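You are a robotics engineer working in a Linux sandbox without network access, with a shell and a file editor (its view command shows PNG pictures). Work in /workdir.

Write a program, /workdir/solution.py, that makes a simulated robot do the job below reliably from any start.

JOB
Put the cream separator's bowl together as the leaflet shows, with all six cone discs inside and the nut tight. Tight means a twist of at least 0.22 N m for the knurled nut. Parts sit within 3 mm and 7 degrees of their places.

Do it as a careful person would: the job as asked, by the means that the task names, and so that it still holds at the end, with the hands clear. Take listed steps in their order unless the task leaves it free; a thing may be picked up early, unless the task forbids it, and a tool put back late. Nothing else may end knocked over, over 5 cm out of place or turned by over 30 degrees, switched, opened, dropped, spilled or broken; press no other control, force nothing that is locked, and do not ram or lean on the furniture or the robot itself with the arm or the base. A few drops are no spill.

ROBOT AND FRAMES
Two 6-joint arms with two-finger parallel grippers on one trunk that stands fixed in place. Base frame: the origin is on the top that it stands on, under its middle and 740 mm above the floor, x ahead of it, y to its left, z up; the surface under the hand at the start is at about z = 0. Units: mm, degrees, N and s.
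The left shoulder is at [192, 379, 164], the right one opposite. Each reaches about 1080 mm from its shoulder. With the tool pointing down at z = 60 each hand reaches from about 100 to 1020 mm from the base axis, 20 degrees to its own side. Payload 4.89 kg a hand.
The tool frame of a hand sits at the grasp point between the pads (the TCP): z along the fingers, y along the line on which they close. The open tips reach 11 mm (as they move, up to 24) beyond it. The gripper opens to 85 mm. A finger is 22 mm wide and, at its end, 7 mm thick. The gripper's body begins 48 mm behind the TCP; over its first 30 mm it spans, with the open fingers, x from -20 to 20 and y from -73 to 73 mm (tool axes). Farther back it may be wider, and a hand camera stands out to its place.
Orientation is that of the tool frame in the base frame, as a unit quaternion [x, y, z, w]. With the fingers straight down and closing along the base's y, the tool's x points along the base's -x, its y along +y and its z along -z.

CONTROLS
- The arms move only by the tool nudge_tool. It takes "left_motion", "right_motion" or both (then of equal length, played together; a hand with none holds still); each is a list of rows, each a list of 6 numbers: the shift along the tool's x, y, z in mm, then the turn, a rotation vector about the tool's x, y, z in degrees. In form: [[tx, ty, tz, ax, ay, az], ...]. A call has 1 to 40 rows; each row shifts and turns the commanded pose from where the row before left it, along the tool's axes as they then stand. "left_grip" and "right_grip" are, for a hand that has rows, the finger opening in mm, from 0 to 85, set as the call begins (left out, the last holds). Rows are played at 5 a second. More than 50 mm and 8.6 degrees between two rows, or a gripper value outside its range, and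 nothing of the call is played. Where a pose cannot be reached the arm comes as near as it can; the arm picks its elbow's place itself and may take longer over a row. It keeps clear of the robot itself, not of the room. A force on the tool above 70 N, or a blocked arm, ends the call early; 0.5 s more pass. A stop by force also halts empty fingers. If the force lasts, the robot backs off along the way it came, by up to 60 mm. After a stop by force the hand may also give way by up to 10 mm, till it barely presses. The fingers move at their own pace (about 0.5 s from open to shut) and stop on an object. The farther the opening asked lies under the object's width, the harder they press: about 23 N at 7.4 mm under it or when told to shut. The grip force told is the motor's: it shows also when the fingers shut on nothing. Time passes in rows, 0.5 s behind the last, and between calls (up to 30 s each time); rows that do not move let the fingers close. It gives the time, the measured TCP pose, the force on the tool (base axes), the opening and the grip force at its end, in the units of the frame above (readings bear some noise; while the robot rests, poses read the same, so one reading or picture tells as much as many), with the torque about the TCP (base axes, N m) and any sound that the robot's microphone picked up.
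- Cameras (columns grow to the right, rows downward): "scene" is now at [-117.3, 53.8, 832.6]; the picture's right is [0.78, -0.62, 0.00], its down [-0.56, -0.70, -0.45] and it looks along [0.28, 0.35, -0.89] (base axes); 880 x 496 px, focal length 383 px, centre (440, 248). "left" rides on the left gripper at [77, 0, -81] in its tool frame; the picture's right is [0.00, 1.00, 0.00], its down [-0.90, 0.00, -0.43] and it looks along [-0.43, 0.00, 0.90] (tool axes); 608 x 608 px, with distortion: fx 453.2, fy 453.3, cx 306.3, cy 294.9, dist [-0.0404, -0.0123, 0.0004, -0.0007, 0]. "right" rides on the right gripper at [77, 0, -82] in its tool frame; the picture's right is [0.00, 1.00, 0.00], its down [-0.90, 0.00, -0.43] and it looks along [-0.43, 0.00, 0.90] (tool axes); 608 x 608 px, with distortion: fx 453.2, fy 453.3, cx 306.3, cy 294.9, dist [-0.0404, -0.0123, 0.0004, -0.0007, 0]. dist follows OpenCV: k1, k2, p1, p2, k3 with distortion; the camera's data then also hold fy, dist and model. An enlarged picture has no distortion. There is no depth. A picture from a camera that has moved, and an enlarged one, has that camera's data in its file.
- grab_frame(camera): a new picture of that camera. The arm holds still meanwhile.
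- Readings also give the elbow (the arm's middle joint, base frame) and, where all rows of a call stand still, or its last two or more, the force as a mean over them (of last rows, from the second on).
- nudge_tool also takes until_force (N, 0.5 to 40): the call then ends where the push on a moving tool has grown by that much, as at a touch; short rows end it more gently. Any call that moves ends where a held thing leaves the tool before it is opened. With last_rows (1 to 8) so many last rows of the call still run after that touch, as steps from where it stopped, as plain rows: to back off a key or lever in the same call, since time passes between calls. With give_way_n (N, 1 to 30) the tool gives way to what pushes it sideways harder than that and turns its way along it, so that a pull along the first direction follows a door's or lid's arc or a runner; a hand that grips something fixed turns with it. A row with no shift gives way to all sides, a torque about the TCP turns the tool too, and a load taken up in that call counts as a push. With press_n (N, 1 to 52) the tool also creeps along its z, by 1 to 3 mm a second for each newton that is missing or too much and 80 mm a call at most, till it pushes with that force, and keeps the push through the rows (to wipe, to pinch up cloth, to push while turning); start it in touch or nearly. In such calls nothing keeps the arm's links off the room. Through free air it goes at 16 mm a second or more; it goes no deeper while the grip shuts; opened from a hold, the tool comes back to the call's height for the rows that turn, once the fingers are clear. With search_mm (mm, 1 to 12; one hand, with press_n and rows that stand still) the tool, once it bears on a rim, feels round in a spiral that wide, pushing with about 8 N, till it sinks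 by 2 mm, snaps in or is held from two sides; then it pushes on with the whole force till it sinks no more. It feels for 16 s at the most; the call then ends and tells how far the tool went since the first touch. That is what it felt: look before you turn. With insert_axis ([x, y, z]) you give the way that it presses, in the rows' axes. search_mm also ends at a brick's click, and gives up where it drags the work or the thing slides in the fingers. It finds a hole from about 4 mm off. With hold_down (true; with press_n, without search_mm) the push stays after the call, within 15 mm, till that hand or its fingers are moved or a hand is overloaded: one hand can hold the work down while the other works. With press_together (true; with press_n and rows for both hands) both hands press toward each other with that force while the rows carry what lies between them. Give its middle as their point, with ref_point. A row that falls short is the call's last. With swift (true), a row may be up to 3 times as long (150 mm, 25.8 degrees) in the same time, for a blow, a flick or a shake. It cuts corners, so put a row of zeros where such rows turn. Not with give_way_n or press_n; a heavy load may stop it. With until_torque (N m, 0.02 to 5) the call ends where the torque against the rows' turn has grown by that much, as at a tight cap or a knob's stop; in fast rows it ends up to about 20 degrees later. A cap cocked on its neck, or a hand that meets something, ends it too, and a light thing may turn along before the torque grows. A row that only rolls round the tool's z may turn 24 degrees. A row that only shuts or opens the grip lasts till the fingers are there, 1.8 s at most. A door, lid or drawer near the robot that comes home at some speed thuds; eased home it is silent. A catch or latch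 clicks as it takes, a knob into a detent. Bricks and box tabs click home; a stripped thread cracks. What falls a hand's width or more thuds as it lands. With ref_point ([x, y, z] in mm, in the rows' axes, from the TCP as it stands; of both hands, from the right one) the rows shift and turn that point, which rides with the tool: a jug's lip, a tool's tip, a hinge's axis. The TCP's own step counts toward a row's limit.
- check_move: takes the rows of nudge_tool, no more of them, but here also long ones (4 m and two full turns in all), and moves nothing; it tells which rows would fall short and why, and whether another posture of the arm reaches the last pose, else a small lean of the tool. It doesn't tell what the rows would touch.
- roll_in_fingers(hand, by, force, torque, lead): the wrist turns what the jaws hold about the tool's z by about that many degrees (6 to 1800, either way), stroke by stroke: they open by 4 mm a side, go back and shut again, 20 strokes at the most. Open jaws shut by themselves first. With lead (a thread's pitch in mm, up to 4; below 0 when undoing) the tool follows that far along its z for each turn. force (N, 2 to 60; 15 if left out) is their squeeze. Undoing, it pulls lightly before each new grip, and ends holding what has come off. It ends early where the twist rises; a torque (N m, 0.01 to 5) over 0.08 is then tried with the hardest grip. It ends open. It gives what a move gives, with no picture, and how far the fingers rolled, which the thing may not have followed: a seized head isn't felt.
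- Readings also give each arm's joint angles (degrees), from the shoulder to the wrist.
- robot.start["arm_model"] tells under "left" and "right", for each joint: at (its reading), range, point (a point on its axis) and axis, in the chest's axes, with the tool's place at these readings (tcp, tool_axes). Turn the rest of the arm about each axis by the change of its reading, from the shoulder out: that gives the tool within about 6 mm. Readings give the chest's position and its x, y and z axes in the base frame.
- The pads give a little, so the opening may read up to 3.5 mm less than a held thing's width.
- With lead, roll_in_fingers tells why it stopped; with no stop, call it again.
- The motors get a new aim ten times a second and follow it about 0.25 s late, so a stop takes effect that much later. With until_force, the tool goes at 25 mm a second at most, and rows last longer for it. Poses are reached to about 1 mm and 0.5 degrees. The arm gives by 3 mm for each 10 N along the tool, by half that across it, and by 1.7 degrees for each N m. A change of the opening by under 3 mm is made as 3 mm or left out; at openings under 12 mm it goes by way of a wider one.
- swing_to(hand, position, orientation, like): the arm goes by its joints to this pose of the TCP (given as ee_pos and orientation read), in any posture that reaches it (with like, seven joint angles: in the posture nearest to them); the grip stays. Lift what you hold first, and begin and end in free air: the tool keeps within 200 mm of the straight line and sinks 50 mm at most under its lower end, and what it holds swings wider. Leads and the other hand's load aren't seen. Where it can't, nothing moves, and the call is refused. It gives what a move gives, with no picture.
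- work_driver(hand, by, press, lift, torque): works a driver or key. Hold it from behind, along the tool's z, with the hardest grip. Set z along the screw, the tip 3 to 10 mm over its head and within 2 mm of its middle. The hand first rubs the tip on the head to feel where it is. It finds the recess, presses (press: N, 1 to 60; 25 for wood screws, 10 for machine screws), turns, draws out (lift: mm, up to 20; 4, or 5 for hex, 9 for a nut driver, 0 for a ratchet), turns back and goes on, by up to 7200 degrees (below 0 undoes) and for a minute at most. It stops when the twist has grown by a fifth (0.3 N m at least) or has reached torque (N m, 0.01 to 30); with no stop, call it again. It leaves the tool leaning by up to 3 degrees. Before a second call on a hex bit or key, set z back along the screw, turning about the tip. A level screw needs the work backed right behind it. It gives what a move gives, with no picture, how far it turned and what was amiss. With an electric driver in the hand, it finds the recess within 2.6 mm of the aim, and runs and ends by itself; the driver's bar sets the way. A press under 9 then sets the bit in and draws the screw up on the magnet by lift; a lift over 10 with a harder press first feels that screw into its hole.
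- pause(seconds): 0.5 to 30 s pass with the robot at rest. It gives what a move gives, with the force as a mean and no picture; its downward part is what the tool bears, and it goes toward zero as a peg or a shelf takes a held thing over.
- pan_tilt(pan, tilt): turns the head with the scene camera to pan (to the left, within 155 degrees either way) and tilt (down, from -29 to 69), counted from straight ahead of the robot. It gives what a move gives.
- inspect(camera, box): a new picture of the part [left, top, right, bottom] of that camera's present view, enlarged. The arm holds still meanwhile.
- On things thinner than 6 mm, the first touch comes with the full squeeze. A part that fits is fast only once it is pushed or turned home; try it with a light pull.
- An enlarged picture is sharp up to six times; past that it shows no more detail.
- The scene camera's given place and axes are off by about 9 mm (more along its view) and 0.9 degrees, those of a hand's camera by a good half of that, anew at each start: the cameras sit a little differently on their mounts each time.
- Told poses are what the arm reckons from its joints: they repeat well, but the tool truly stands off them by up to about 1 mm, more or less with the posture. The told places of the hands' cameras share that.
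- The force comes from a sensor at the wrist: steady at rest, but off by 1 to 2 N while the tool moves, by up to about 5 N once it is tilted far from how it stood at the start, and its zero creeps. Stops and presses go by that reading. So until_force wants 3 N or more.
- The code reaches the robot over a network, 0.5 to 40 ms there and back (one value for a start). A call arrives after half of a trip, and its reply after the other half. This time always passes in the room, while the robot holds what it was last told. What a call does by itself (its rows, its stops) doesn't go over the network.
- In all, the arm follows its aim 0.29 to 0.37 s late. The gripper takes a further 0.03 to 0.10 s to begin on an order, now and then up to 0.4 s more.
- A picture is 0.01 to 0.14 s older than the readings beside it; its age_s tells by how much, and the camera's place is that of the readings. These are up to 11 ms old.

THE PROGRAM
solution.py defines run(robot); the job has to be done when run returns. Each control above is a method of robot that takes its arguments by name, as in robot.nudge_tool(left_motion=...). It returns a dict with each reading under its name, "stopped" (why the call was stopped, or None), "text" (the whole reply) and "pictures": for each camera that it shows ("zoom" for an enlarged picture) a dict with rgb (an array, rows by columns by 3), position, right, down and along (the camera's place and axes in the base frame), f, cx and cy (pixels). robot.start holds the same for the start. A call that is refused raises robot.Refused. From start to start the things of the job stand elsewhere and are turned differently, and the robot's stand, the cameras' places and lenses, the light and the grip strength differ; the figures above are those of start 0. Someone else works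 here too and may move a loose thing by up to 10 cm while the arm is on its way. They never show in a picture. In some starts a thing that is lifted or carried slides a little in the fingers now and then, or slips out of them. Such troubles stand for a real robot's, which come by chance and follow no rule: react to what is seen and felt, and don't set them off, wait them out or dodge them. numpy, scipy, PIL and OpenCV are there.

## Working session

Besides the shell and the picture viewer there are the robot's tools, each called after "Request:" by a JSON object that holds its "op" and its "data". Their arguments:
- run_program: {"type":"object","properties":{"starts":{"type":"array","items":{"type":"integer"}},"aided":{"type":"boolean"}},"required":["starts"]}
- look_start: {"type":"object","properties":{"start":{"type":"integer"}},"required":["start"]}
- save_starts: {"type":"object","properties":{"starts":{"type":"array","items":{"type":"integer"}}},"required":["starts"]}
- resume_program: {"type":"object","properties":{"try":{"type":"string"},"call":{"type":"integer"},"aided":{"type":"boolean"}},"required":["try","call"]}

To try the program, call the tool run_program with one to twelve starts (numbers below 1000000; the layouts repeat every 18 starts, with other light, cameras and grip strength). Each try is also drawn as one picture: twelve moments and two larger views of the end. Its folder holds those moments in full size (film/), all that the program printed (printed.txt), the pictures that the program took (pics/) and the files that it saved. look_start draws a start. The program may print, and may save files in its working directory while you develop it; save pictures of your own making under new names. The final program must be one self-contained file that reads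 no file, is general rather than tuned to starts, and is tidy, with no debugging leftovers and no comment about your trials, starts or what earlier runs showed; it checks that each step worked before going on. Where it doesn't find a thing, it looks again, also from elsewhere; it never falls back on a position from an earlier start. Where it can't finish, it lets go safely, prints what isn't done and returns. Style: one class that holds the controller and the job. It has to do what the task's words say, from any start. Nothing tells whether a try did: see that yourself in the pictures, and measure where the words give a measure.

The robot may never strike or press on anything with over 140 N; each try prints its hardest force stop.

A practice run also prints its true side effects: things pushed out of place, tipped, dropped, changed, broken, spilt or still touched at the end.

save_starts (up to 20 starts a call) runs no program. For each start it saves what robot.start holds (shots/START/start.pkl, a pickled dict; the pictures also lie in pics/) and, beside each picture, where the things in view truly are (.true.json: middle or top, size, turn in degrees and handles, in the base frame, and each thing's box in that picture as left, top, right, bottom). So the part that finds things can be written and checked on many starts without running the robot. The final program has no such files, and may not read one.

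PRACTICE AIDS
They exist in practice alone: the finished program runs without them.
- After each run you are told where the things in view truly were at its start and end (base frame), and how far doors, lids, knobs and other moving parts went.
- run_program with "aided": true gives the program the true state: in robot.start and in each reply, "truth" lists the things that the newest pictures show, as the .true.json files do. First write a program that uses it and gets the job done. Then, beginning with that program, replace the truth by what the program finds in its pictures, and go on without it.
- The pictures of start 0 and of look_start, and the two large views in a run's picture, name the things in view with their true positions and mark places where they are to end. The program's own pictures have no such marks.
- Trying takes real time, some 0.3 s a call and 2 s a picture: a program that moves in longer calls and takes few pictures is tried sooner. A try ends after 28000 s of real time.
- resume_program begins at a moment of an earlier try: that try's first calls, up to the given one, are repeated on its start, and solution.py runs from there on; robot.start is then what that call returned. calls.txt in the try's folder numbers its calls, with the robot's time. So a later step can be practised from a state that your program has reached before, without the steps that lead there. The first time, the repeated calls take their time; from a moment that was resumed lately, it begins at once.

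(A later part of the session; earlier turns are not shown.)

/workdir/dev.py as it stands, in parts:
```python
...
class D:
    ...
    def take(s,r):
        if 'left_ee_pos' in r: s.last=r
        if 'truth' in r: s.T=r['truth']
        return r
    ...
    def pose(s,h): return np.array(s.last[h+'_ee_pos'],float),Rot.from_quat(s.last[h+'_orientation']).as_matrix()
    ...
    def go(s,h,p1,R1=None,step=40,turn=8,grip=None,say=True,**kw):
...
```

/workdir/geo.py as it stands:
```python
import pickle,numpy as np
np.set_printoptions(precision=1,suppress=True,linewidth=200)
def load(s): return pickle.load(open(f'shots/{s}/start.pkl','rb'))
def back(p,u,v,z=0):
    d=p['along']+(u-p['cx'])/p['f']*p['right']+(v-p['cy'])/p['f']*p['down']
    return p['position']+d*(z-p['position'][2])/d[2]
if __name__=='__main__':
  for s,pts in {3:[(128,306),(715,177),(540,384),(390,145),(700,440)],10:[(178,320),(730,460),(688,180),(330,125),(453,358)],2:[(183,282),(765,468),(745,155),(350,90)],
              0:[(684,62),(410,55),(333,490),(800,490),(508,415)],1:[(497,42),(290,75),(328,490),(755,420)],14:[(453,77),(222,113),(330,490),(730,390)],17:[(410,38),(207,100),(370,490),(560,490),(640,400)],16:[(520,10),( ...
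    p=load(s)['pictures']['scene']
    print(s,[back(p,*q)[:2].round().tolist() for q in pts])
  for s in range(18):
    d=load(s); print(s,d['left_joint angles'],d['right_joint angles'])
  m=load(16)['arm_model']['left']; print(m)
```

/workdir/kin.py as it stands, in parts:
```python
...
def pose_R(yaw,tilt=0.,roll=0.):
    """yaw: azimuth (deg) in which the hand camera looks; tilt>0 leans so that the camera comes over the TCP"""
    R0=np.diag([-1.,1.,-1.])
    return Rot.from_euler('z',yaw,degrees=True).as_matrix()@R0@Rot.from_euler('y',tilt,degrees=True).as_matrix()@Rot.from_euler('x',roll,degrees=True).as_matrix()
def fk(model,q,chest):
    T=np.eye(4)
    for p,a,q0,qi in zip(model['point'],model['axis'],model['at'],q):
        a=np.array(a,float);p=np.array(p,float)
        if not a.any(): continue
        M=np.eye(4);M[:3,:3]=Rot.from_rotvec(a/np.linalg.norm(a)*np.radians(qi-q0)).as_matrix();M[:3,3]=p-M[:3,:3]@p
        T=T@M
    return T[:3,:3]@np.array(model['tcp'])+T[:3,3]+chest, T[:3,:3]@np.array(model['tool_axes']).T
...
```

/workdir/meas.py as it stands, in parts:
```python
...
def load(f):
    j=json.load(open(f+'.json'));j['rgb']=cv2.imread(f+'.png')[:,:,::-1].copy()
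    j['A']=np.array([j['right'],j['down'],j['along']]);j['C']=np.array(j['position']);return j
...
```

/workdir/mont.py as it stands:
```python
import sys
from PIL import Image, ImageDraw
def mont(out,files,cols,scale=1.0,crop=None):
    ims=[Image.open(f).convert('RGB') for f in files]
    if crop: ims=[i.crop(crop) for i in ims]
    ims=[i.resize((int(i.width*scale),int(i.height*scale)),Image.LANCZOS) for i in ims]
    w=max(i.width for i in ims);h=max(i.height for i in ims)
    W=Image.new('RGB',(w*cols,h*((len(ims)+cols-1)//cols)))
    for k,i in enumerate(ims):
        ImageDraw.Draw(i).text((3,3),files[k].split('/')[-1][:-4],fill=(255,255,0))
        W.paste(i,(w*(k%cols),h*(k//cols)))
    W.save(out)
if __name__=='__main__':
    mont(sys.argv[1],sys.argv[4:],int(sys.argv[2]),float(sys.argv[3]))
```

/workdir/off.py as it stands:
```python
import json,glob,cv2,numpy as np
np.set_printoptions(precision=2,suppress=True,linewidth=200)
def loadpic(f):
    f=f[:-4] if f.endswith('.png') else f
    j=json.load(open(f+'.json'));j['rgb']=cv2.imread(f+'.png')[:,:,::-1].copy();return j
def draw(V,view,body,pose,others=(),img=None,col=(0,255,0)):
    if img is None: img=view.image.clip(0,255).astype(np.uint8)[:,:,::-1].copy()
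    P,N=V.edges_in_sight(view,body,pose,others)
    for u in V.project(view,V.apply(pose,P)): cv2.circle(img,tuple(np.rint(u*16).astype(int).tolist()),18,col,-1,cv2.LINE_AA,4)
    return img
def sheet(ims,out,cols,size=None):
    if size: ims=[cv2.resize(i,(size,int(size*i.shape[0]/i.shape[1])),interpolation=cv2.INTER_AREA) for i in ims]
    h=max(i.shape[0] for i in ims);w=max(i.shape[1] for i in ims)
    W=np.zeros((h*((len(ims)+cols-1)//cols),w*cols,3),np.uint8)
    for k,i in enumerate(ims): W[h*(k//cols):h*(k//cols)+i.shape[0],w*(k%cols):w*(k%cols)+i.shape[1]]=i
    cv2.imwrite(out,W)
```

View /workdir/pics/acc.png

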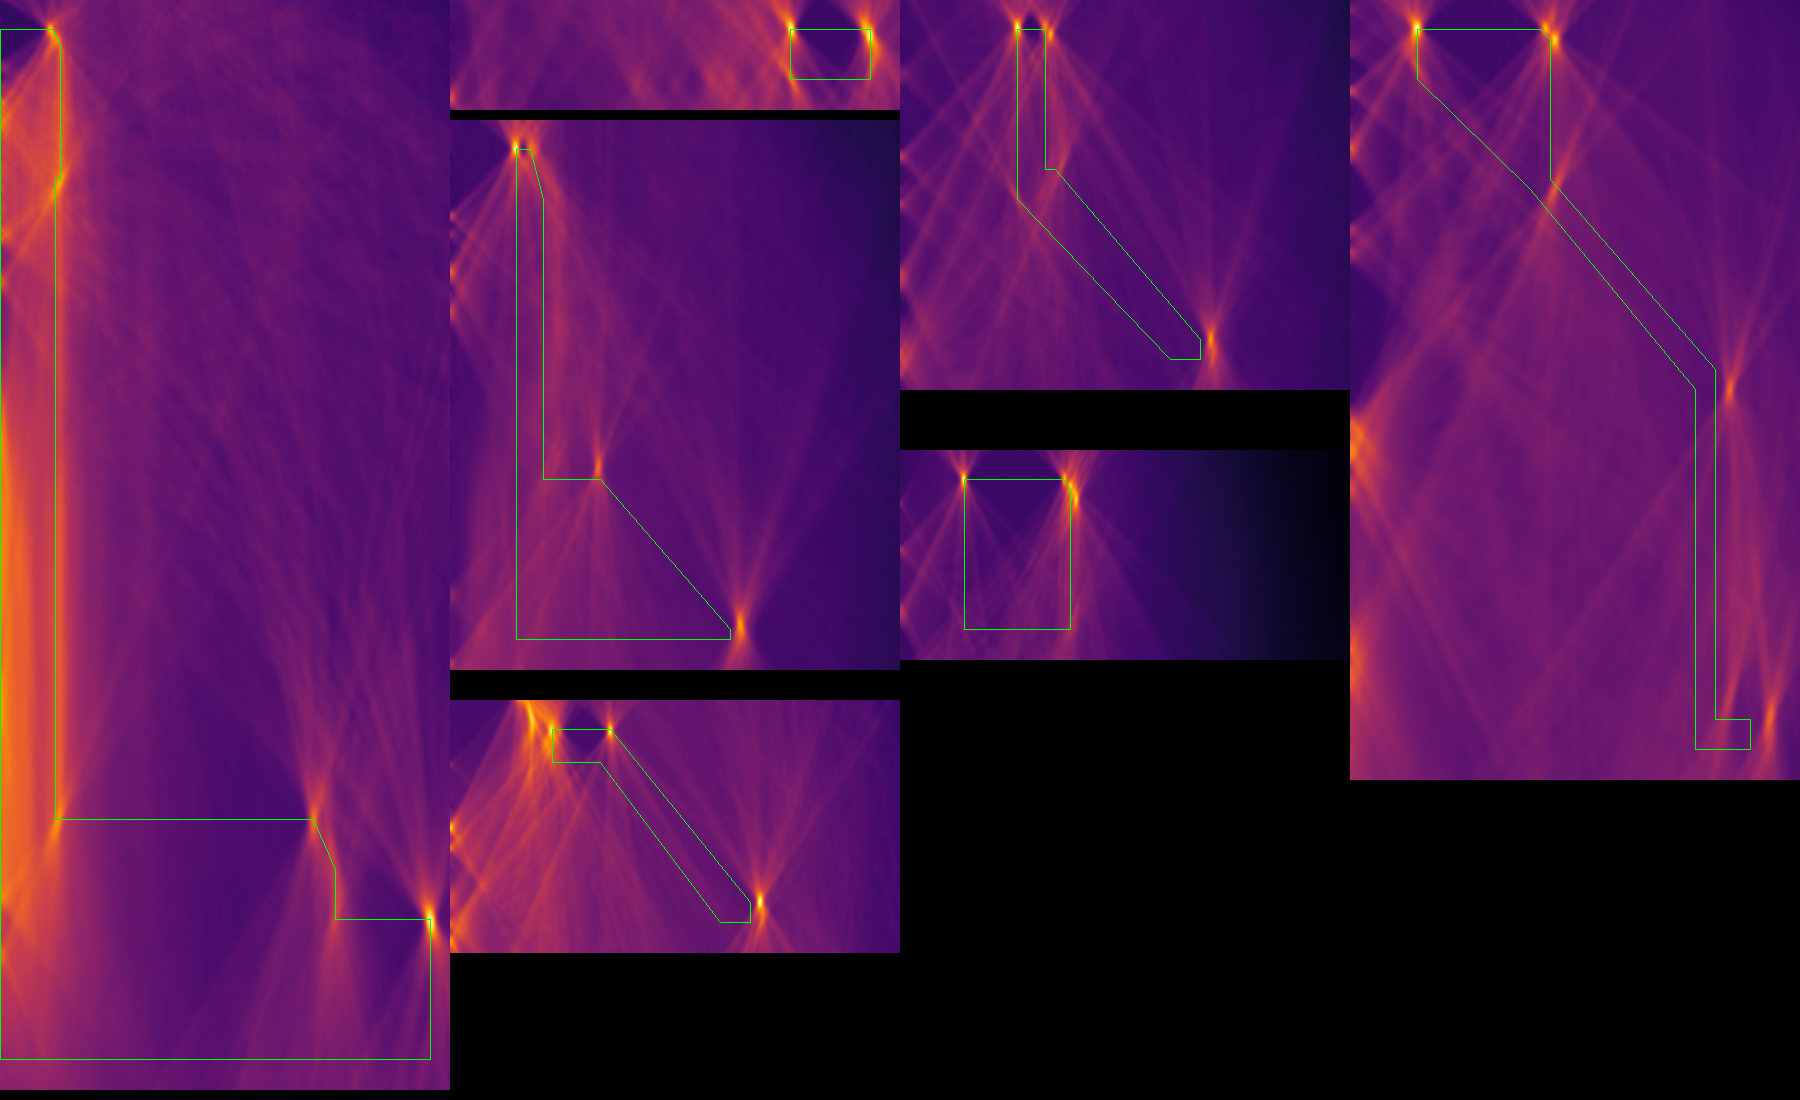

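```bash
cd /workdir; python3 - <<'E'
import cv2
from off import sheet
sheet([cv2.imread(f'shots/{s}/pics/000_scene.png') for s in range(18)],'pics/all.png',3,660)
E
python3 - <<'E'
import json,pickle,numpy as np
for s in range(18):
    d=pickle.load(open(f'/workdir/shots/{s}/start.pkl','rb'))
    T={}
    for c in('scene','left','right'):
        j=json.load(open(f'/workdir/shots/{s}/pics/000_{c}.true.json'))
        j=j if isinstance(j,list) else j.get('things',j)
        for t in j:
            T.setdefault(t['name'],set()).add(tuple(int(x) for x in t['centre'][:2])+((int(t['yaw']),) if 'leaf' in t['name'] else ()))
    print(s,{k.split()[-1][:5] if 'top' not in k else 'top':(sorted(v)[0] if len(v)==1 else (len(v),sorted(v)[0])) for k,v in T.items()},d['left_ee_pos'],d['right_ee_pos'],d['head pan, tilt'])
E
```

```text
0 {'base': (309, 484), 'disc': (6, (345, 382)), 'carri': (134, 245), 'top': (259, 308), 'ring': (247, 120), 'hood': (52, 127), 'nut': (170, 46), 'leafl': (534, 48, -150)} [314.7, 787.6, 335.8] [472.2, 50.4, 285.5] [51.5, 63.2]
1 {'base': (323, 203), 'disc': (6, (345, 382)), 'carri': (255, 295), 'top': (135, 248), 'ring': (247, 120), 'hood': (239, -40), 'nut': (103, 57), 'leafl': (603, 153, -153)} [476.3, 603.2, 349.4] [385.3, 49.1, 272.9] [25.0, 61.5]
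2 {'base': (108, 95), 'disc': (5, (224, 164)), 'carri': (343, 71), 'top': (169, -68), 'ring': (340, -90), 'hood': (323, -244), 'nut': (226, 63), 'leafl': (588, 76, -77)} [492.3, 617.9, 346.0] [466.3, 89.1, 278.2] [16.8, 66.9]
3 {'base': (238, 136), 'disc': (4, (224, 264)), 'carri': (101, 195), 'top': (179, -138), 'ring': (340, 10), 'hood': (358, -210), 'nut': (82, 104), 'leafl': (589, 153, -83)} [299.1, 773.0, 334.1] [560.5, -0.2, 325.8] [16.6, 63.0]
4 {'base': (140, 316), 'disc': (6, (345, 382)), 'carri': (352, 157), 'top': (129, 10), 'ring': (247, 118), 'hood': (81, 112), 'nut': (297, 205), 'leafl': (554, 81, -125)} [653.4, 281.9, 272.0] [388.5, 20.0, 351.5] [17.6, 63.9]
5 {'base': (342, 220), 'disc': (6, (345, 382)), 'carri': (163, 175), 'top': (79, 281), 'ring': (247, 120), 'hood': (112, 57), 'nut': (199, -31), 'leafl': (505, 40, -130)} [469.6, 544.5, 322.3] [474.1, 22.9, 313.9] [20.4, 62.9]
6 {'base': (311, 245), 'disc': (6, (345, 382)), 'top': (82, 257), 'ring': (247, 120), 'hood': (186, 17), 'nut': (6, 177), 'leafl': (534, 39, -140)} [460.0, 592.7, 306.1] [387.3, 31.6, 355.4] [45.8, 62.5]
7 {'base': (282, 254), 'disc': (6, (345, 382)), 'carri': (161, 336), 'top': (115, 169), 'ring': (247, 120), 'hood': (135, 9), 'nut': (20, 88), 'leafl': (504, 37, -124)} [303.1, 776.0, 263.2] [465.1, 93.8, 331.0] [50.5, 66.8]
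8 {'disc': (6, (345, 382)), 'carri': (282, 492), 'top': (-26, 193), 'ring': (247, 120), 'hood': (118, 227), 'nut': (278, 246), 'leafl': (588, 142, -139)} [435.8, 513.3, 343.5] [466.2, 87.6, 340.7] [25.0, 64.8]
9 {'base': (341, 196), 'disc': (6, (345, 382)), 'carri': (114, 157), 'top': (15, 216), 'ring': (247, 120), 'hood': (223, 301), 'nut': (101, 49), 'leafl': (562, 82, -131)} [509.1, 581.2, 272.0] [384.4, 56.4, 328.9] [36.4, 62.5]
10 {'base': (273, 19), 'disc': (5, (224, 164)), 'carri': (184, -111), 'top': (139, 37), 'ring': (340, -90), 'hood': (372, -333), 'nut': (282, -205), 'leafl': (575, 122, -76)} [477.5, 635.4, 313.0] [387.1, 30.5, 323.4] [12.9, 63.1]
11 {'base': (310, 240), 'disc': (6, (345, 382)), 'top': (133, 76), 'ring': (247, 120), 'hood': (257, -69), 'nut': (164, 225), 'leafl': (574, 120, -130)} [512.0, 563.0, 294.0] [384.9, 52.7, 335.0] [14.8, 62.3]
12 {'base': (290, 284), 'disc': (6, (345, 382)), 'carri': (141, 253), 'top': (349, 175), 'ring': (247, 120), 'hood': (161, -13), 'leafl': (506, 54, -139)} [504.0, 566.1, 274.1] [469.6, 68.6, 281.4] [15.5, 62.8]
13 {'base': (171, 162), 'disc': (4, (224, 264)), 'carri': (317, 148), 'top': (178, 51), 'ring': (340, 10), 'hood': (299, -203), 'nut': (218, -46), 'leafl': (572, 283, -83)} [444.4, 622.9, 310.6] [386.1, 47.5, 325.6] [15.1, 64.2]
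14 {'base': (315, 231), 'disc': (6, (345, 382)), 'carri': (206, 402), 'ring': (247, 120), 'hood': (230, -44), 'nut': (20, 258), 'leafl': (567, 139, -130)} [347.3, 492.2, 352.0] [386.9, 37.6, 350.6] [19.2, 61.6]
15 {'base': (324, 227), 'disc': (6, (345, 382)), 'carri': (466, 212), 'top': (264, -12), 'ring': (247, 120), 'hood': (193, 296), 'nut': (122, 234), 'leafl': (579, 106, -136)} [454.7, 665.3, 287.0] [472.7, 35.8, 266.3] [22.1, 58.9]
16 {'base': (232, 420), 'disc': (6, (345, 382)), 'carri': (152, 313), 'top': (289, 287), 'ring': (247, 120), 'hood': (181, -74), 'nut': (15, 278), 'leafl': (520, 85, -129)} [310.0, 783.1, 278.3] [472.2, 45.8, 302.1] [28.4, 66.2]
17 {'base': (157, 283), 'disc': (6, (310, 346)), 'carri': (248, 217), 'top': (101, 137), 'ring': (212, 85), 'hood': (131, -62), 'nut': (-26, 105), 'leafl': (442, -26, -140)} [240.9, 304.4, 307.7] [473.6, 29.8, 309.5] [10.7, 67.3]
```

View /workdir/pics/all.png

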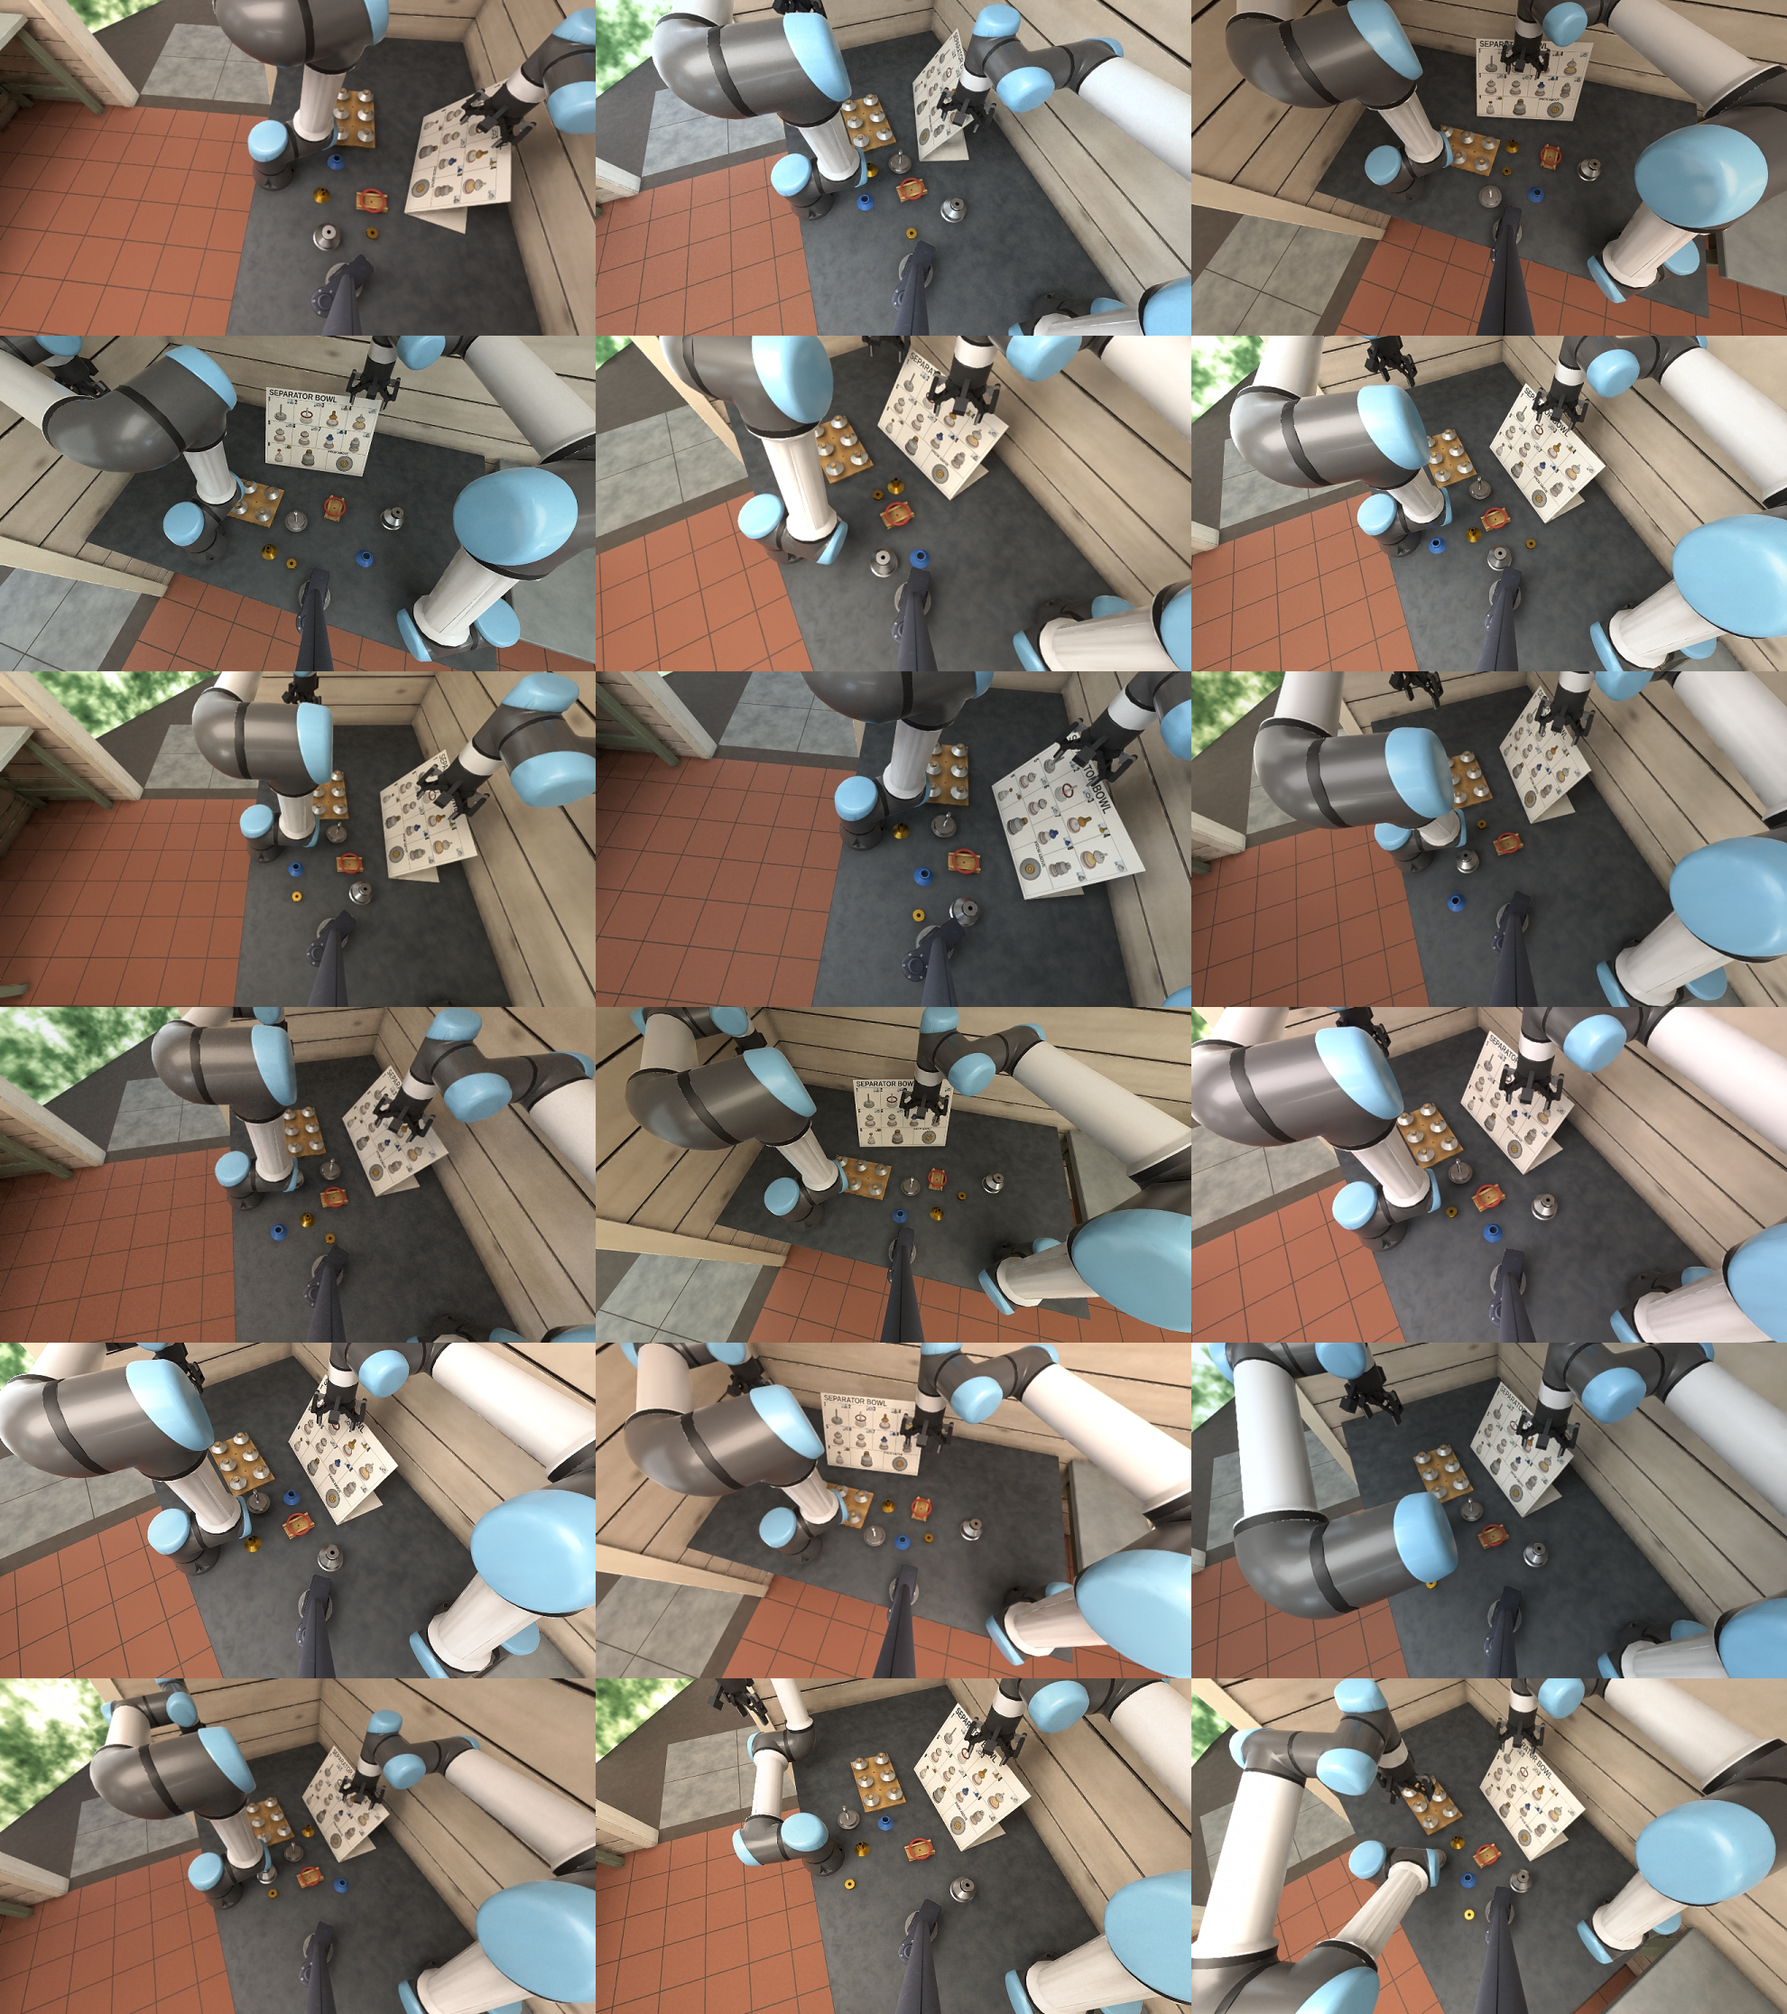

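```bash
cd /workdir; ls runs/013_start28/pics | tail -6; tail -3 runs/013_start28/printed.txt; ls runs/013_start28 runs/013_start28/film; f=$(ls runs/013_start28/pics/*.png | tail -2); python3 mont.py pics/g.png 1 1.6 $f
```

```text
102_zoom.json
102_zoom.png
129_scene.json
129_scene.png
132_zoom.json
132_zoom.png
[ 0.07  0.27 -0.  ] [ 0.07  0.27 -0.  ] [ 0.07  0.27 -0.  ] [ 0.07  0.27 -0.  ] [ 0.07  0.27 -0.  ] [ 0.78  0.45 -0.2 ] [ 1.37 -0.36 -0.3 ] [ 2.3  -0.17 -0.31] [ 2.3  -0.17 -0.31] [ 3.28  0.53 -0.11] [ 2.4   0.25 -0.01] [ 2.71  0.31 -0.01] [ 1.4  -0.22 -0.1 ] [ 1.49 -0.17 -0.1 ] [ 0.48  0.17 -0.  ] [ 0.53  0.08 -0.  ] [ 0.48  0.17 -0.  ] [ 0.48  0.17 -0.  ] [ 0.48  0.17 -0.  ] (array([300.5,   0. , 599.8]), array([[-0.  , -1.  , -0.  ],
       [-1.  , -0.  ,  0.01],
       [-0.01,  0.  , -1.  ]]))
runs/013_start28:
calls.txt
data.pkl
film
film.png
pics
printed.txt
solution.py

runs/013_start28/film:
00_0s.png
01_17s.png
02_30s.png
03_45s.png
04_59s.png
05_74s.png
06_80s.png
07_95s.png
08_111s.png
09_124s.png
10_139s.png
11_144s.png
```

View /workdir/pics/g.png

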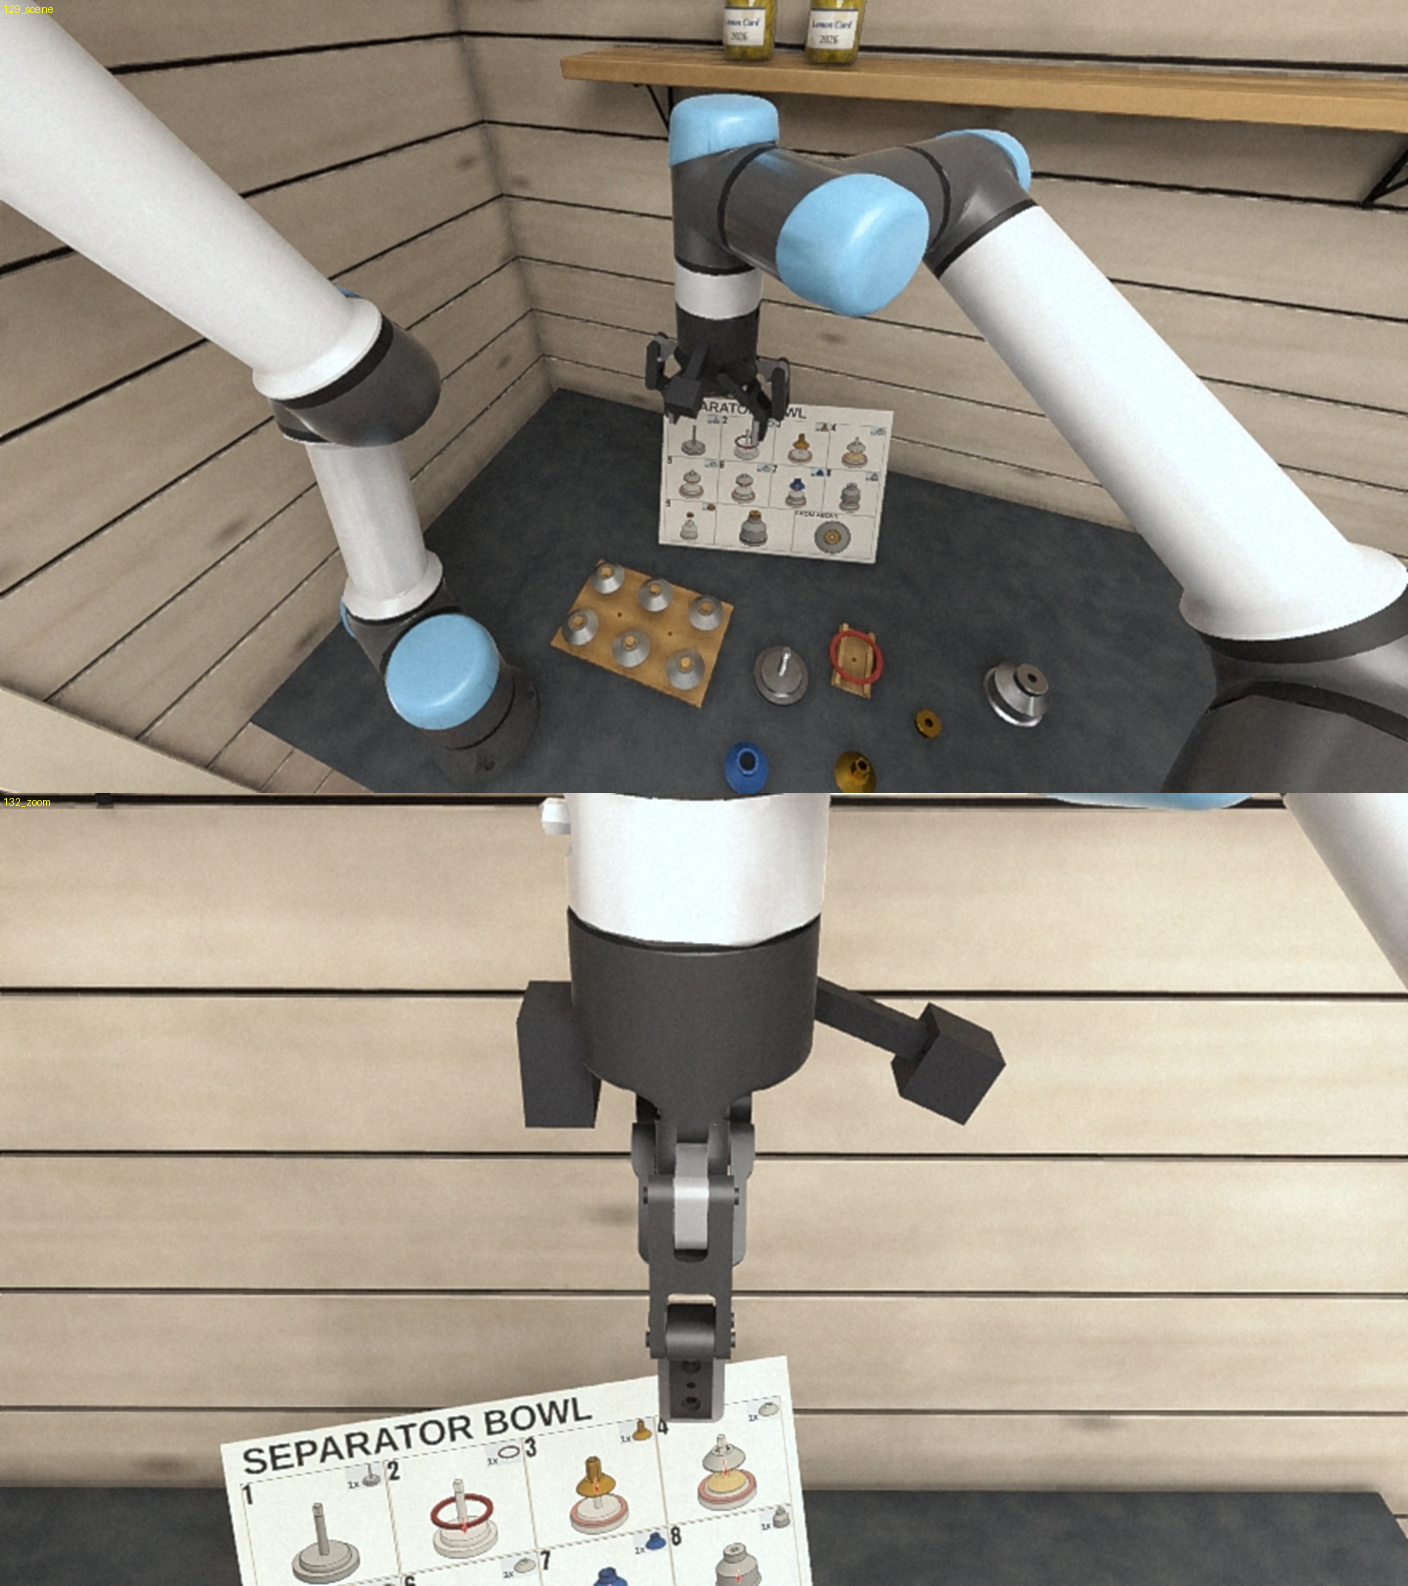

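```bash
cd /workdir; python3 - <<'E'
from geo import *
for s in range(18):
    d=load(s);p=d['pictures']['scene'];print(s,d['head pan, tilt'],p['position'],p['f'],np.array(d['arm_model']['left']['point'][0]),np.array(d['arm_model']['right']['point'][0]),d['chest position'])
print(load(0)['arm_model']['right'])
E
cat > solution.py <<'E'
import sys,pickle
sys.path.insert(0,'/workdir')
from dev import *
def run(robot):
    d=D(robot)
    M=robot.start['arm_model'];ch=np.array(robot.start['chest position'])
    q0=np.array(robot.start['left_joint angles']);q1=np.array([q0[0],-12,0,30,18,90,q0[6]])
    for t in np.linspace(0,1,7)[1:]:
        q=q0+(q1-q0)*t;p,R=fk(M['left'],q,ch)
        try:
            r=d.take(robot.swing_to(hand='left',position=p.tolist(),orientation=Rot.from_matrix(R).as_quat().tolist(),like=q.tolist()))
            print(r['time_s'],q,r['left_joint angles'],r['stopped'],r['text'][:150])
        except robot.Refused as e: print('refused',e)
    h='right'
    d.go(h,[300,50,330],pose_R(90))
    for z,t in ((150,-45),(330,-50),(380,-80)):
        d.go(h,[230,60,z],pose_R(180,t)); d.take(robot.inspect(camera=h,box=[0,0,608,608]))
    d.go(h,[230,60,330],pose_R(180,-30));d.go(h,[200,150,330],pose_R(120,0))
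    d.go(h,[-20,190,200],pose_R(-90,-30)) if 0 else None
    for pan,tilt in((0,60),(60,60),(-40,69),(20,45)):
        robot.pan_tilt(pan=pan,tilt=tilt);print(pan,tilt,robot.grab_frame(camera='scene')['pictures']['scene']['position'])
    p,R=d.pose(h)
    r=robot.check_move(right_motion=[[*(R.T@(np.array([0,40,100])-p)).tolist(),0,0,0]]);print({k:v for k,v in r.items() if k!='pictures'})
E
```

```text
0 [51.5, 63.2] [-117.3   53.8  832.6] 383.3 [ 60. 420.   0.] [  60. -420.    0.] [-0.1, -0.0, 163.9]
1 [25.0, 61.5] [-95.6  30.1 834.7] 357.7 [ 60. 420.   0.] [  60. -420.    0.] [0.0, 0.1, 163.9]
2 [16.8, 66.9] [-99.4  18.4 828.2] 329.6 [ 60. 420.   0.] [  60. -420.    0.] [0.1, 0.0, 163.9]
3 [16.6, 63.0] [-93.9  19.7 832.8] 348.9 [ 60. 420.   0.] [  60. -420.    0.] [-0.1, -0.1, 163.9]
4 [17.6, 63.9] [-95.5  20.6 831.7] 392.3 [ 60. 420.   0.] [  60. -420.    0.] [-0.2, -0.1, 164.1]
5 [20.4, 62.9] [-95.2  24.1 832.9] 354.7 [ 60. 420.   0.] [  60. -420.    0.] [0.0, -0.0, 164.1]
6 [45.8, 62.5] [-111.5   49.9  833.3] 321.2 [ 60. 420.   0.] [  60. -420.    0.] [-0.0, 0.1, 164.1]
7 [50.5, 66.8] [-119.6   49.   828.4] 392.2 [ 60. 420.   0.] [  60. -420.    0.] [-0.0, -0.2, 164.2]
8 [25.0, 64.8] [-99.8  28.1 830.7] 347.0 [ 60. 420.   0.] [  60. -420.    0.] [0.1, 0.1, 163.9]
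9 [36.4, 62.5] [-103.9   41.3  833.4] 327.8 [ 60. 420.   0.] [  60. -420.    0.] [0.1, 0.1, 163.9]
10 [12.9, 63.1] [-93.   15.5 832.7] 297.9 [ 60. 420.   0.] [  60. -420.    0.] [-0.1, -0.1, 164.0]
11 [14.8, 62.3] [-92.4  17.9 833.7] 386.4 [ 60. 420.   0.] [  60. -420.    0.] [-0.0, -0.0, 164.4]
12 [15.5, 62.8] [-93.3  18.5 833. ] 374.8 [ 60. 420.   0.] [  60. -420.    0.] [-0.1, -0.1, 163.9]
13 [15.1, 64.2] [-95.   17.5 831.4] 324.2 [ 60. 420.   0.] [  60. -420.    0.] [-0.1, -0.1, 164.0]
14 [19.2, 61.6] [-93.1  23.3 834.4] 360.9 [ 60. 420.   0.] [  60. -420.    0.] [-0.1, 0.1, 163.9]
15 [22.1, 58.9] [-91.   28.  837.9] 308.4 [ 60. 420.   0.] [  60. -420.    0.] [0.0, -0.1, 164.0]
16 [28.4, 66.2] [-103.3   30.6  829.1] 355.7 [ 60. 420.   0.] [  60. -420.    0.] [0.2, -0.0, 164.0]
17 [10.7, 67.3] [-98.4  11.7 827.8] 323.5 [ 60. 420.   0.] [  60. -420.    0.] [-0.0, -0.0, 163.9]
{'at': [36.44, 16.61, 0.0, 79.77, 96.35, 90.04, 36.43], 'range': [[-170.0, 170.0], [-95.0, 112.0], [0.0, 0.0], [2.0, 164.0], [-66.0, 273.0], [-170.0, 170.0], [-175.0, 175.0]], 'point': [[60.0, -420.0, 0.0], [-22.0, -309.0, 0.0], [-22.0, -309.0, 0.0], [153.6, -342.2, 407.3], [467.0, -110.8, 363.7], [391.6, -8.6, 363.7], [472.0, 50.7, 263.7]], 'axis': [[0.0, 0.0, 1.0], [-0.594, 0.8045, 0.0], [0.0, 0.0, 0.0], [-0.594, 0.8045, 0.0], [0.594, -0.8045, 0.0], [-0.8045, -0.594, 0.0005], [0.0, -0.0008, -1.0]], 'slides': [False, False, False, False, False, False, False], 'tcp': [472.0, 50.5, 121.7], 'tool_axes': [[-1.0, -0.0002, 0.0], [-0.0002, 1.0, -0.0008], [0.0, -0.0008, -1.0]]}
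```

Request:
{"op": "run_program", "data": {"starts": [34], "aided": true}}

```text
start 34: the program ran to its end; ended at 28 s after 24 calls; force stops 0; side effects: none; picture: runs/014_start34/film.png
truly, at the start (base frame, mm): separator bowl base middle [232.0, 420.0, 52.0], turned -168.0 degrees; cone disc middle [345.0, 382.0, 36.0], turned -135.0 degrees; cone disc middle [413.0, 450.0, 36.0], turned -124.0 degrees; cone disc middle [481.0, 518.0, 36.0], turned -113.0 degrees; cone disc middle [413.0, 314.0, 36.0], turned -102.0 degrees; cone disc middle [481.0, 382.0, 36.0], turned -91.0 degrees; cone disc middle [549.0, 450.0, 36.0], turned -80.0 degrees; disc carrier middle [152.0, 313.0, 25.0], turned -86.0 degrees; top disc middle [289.0, 287.0, 17.0], turned -103.0 degrees; sealing ring middle [247.0, 120.0, 17.0], turned -135.0 degrees; bowl hood middle [181.0, -74.0, 36.0], turned -51.0 degrees; knurled nut middle [15.0, 278.0, 8.0], turned 152.0 degrees; leaflet middle [520.0, 85.0, 133.0], turned -129.0 degrees
truly, at the end (base frame, mm): separator bowl base middle [232.0, 420.0, 52.0], turned -168.0 degrees; cone disc middle [345.0, 382.0, 36.0], turned -135.0 degrees; cone disc middle [413.0, 450.0, 36.0], turned -124.0 degrees; cone disc middle [481.0, 518.0, 36.0], turned -113.0 degrees; cone disc middle [413.0, 314.0, 36.0], turned -102.0 degrees; cone disc middle [481.0, 382.0, 36.0], turned -91.0 degrees; cone disc middle [549.0, 450.0, 36.0], turned -80.0 degrees; disc carrier middle [152.0, 313.0, 25.0], turned -86.0 degrees; top disc middle [289.0, 287.0, 17.0], turned -103.0 degrees; sealing ring middle [247.0, 120.0, 17.0], turned -135.0 degrees; bowl hood middle [181.0, -74.0, 36.0], turned -51.0 degrees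; knurled nut middle [15.0, 278.0, 8.0], turned 152.0 degrees; leaflet middle [520.0, 85.0, 133.0], turned -129.0 degrees
.1  60.4 380. ] q7=-172.3 F[3.0, 0.8, 1.5] Tz0.12 w85.2 g0.2  
t18.4 [229.4  61.1 330.1] q7=-139.1 F[0.7, 0.0, 1.0] Tz0.02 w85.2 g0.0  
t20.8 [200.  150.2 329.8] q7=-56.9 F[-0.2, 0.4, 0.2] Tz0.01 w85.2 g0.0  
0 60 [-86.8  -0.1 836.6]
60 60 [-123.4   63.4  836.6]
-40 69 [-113.6  -38.7  826.2]
20 45 [-75.2  31.  857.9]
{'stopped': None, 'text': "right hand would fall short: row 1 (row 1: the arm would meet the robot's body; short by 75.0 mm and 0.0 degrees; no clear posture reaches the last pose from here; it does with the tool turned by [-29.0, 8.0, 0.0] degrees about the base axes)", 'right hand would fall short': "row 1 (row 1: the arm would meet the robot's body; short by 75.0 mm and 0.0 degrees; no clear posture reaches the last pose from here; it does with the tool turned by [-29.0, 8.0, 0.0] degrees about the base axes)", 'truth': [{'name': 'separator bowl base', 'centre': [232.0, 420.0, 52.0], 'size': [86.0, 86.0, 103.0], 'yaw': -168.0, 'tilt': 0, 'foot_top_z': [0.0, 103.0]}, {'name': 'cone disc', 'centre': [345.0, 382.0, 36.0], 'size': [60.0, 60.0, 19.0], 'yaw': -135.0, 'tilt': 0, 'foot_top_z': [27.0, 46.0]}, {'name': 'cone disc', 'centre': [413.0, 450.0, 36.0], 'size': [60.0, 60.0, 19.0], 'yaw': -124.0, 'tilt': 0, 'foot_top_z': [27.0, 46.0]}, {'name': 'cone disc', 'centre': [481.0, 518.0, 36.0], 'size': [60.0, 60.0, 19.0], 'yaw': -113.0, 'tilt': 0, 'foot_top_z': [27.0, 46.0]}, {'name': 'cone disc', 'centre': [413.0, 314.0, 36.0], 'size': [60.0, 60.0, 19.0], 'yaw': -102.0, 'tilt': 0, 'foot_top_z': [27.0, 46.0]}, {'name': 'cone disc', 'centre': [481.0, 382.0, 36.0], 'size': [60.0, 60.0, 19.0], 'yaw': -91.0, 'tilt': 0, 'foot_top_z': [27.0, 46.0]},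 {'name': 'cone disc', 'centre': [549.0, 450.0, 36.0], 'size': [60.0, 60.0, 19.0], 'yaw': -80.0, 'tilt': 0, 'foot_top_z': [27.0, 46.0]}, {'name': 'top disc', 'centre': [289.0, 287.0, 17.0], 'size': [60.0, 60.0, 33.0], 'yaw': -103.0, 'tilt': 0, 'foot_top_z': [0.0, 33.0]}, {'name': 'sealing ring', 'centre': [247.0, 120.0, 17.0], 'size': [84.0, 84.0, 5.0], 'yaw': -135.0, 'tilt': 0, 'foot_top_z': [14.0, 19.0]}, {'name': 'bowl hood', 'centre': [181.0, -74.0, 36.0], 'size': [80.0, 80.0, 72.0], 'yaw': -51.0, 'tilt': 0, 'foot_top_z': [0.0, 72.0]}, {'name': 'knurled nut', 'centre': [15.0, 278.0, 8.0], 'size': [34.0, 34.0, 15.0], 'yaw': 152.0, 'tilt': 0, 'foot_top_z': [0.0, 15.0]}, {'name': 'leaflet', 'centre': [520.0, 85.0, 133.0], 'size': [420.0, 193.0, 265.0], 'yaw': -129.0, 'tilt': 0, 'foot_top_z': [0.0, 265.0]}]}
```

```bash
cd /workdir; head -20 runs/014_start34/printed.txt | cut -c1-330; python3 mont.py pics/g.png 3 1 $(ls runs/014_start34/pics/*zoom.png)
```

```text
1.2 [-31.2  -19.42   0.   102.25  82.83  90.   -31.2 ] [-31.2, -19.4, 0.0, 102.2, 82.8, 90.0, -31.2] None time_s: 1.2
left_ee_pos: [426.8, 485.6, 371.8]
left_orientation: [0.0, 1.0, 0.0, 0.0]
left_force: [-0.2, -0.1, 0.3]
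left_wrist_torque: [0.02, -0.04, 0
2.3 [-31.2  -17.93   0.    87.8   69.87  90.   -31.2 ] [-31.2, -17.9, 0.0, 87.8, 69.9, 90.0, -31.2] None time_s: 2.3
left_ee_pos: [417.8, 480.4, 461.6]
left_orientation: [0.0, 1.0, 0.0, 0.0]
left_force: [-0.3, -0.5, -0.1]
left_wrist_torque: [0.08, -0.03, 
3.4 [-31.2  -16.45   0.    73.35  56.9   90.   -31.2 ] [-31.2, -16.5, 0.0, 73.4, 57.0, 90.0, -31.1] None time_s: 3.4
left_ee_pos: [393.2, 464.7, 543.8]
left_orientation: [0.0, 1.0, 0.0, 0.001]
left_force: [0.1, -0.1, 0.2]
left_wrist_torque: [0.03, 0.02, 0
4.6 [-31.2  -14.97   0.    58.9   43.93  90.   -31.2 ] [-31.2, -15.0, 0.0, 59.0, 44.1, 90.0, -31.2] None time_s: 4.6
left_ee_pos: [353.9, 441.3, 615.0]
left_orientation: [0.0, 1.0, 0.0, 0.001]
left_force: [0.2, -0.4, 0.4]
left_wrist_torque: [0.07, 0.03, 0
```

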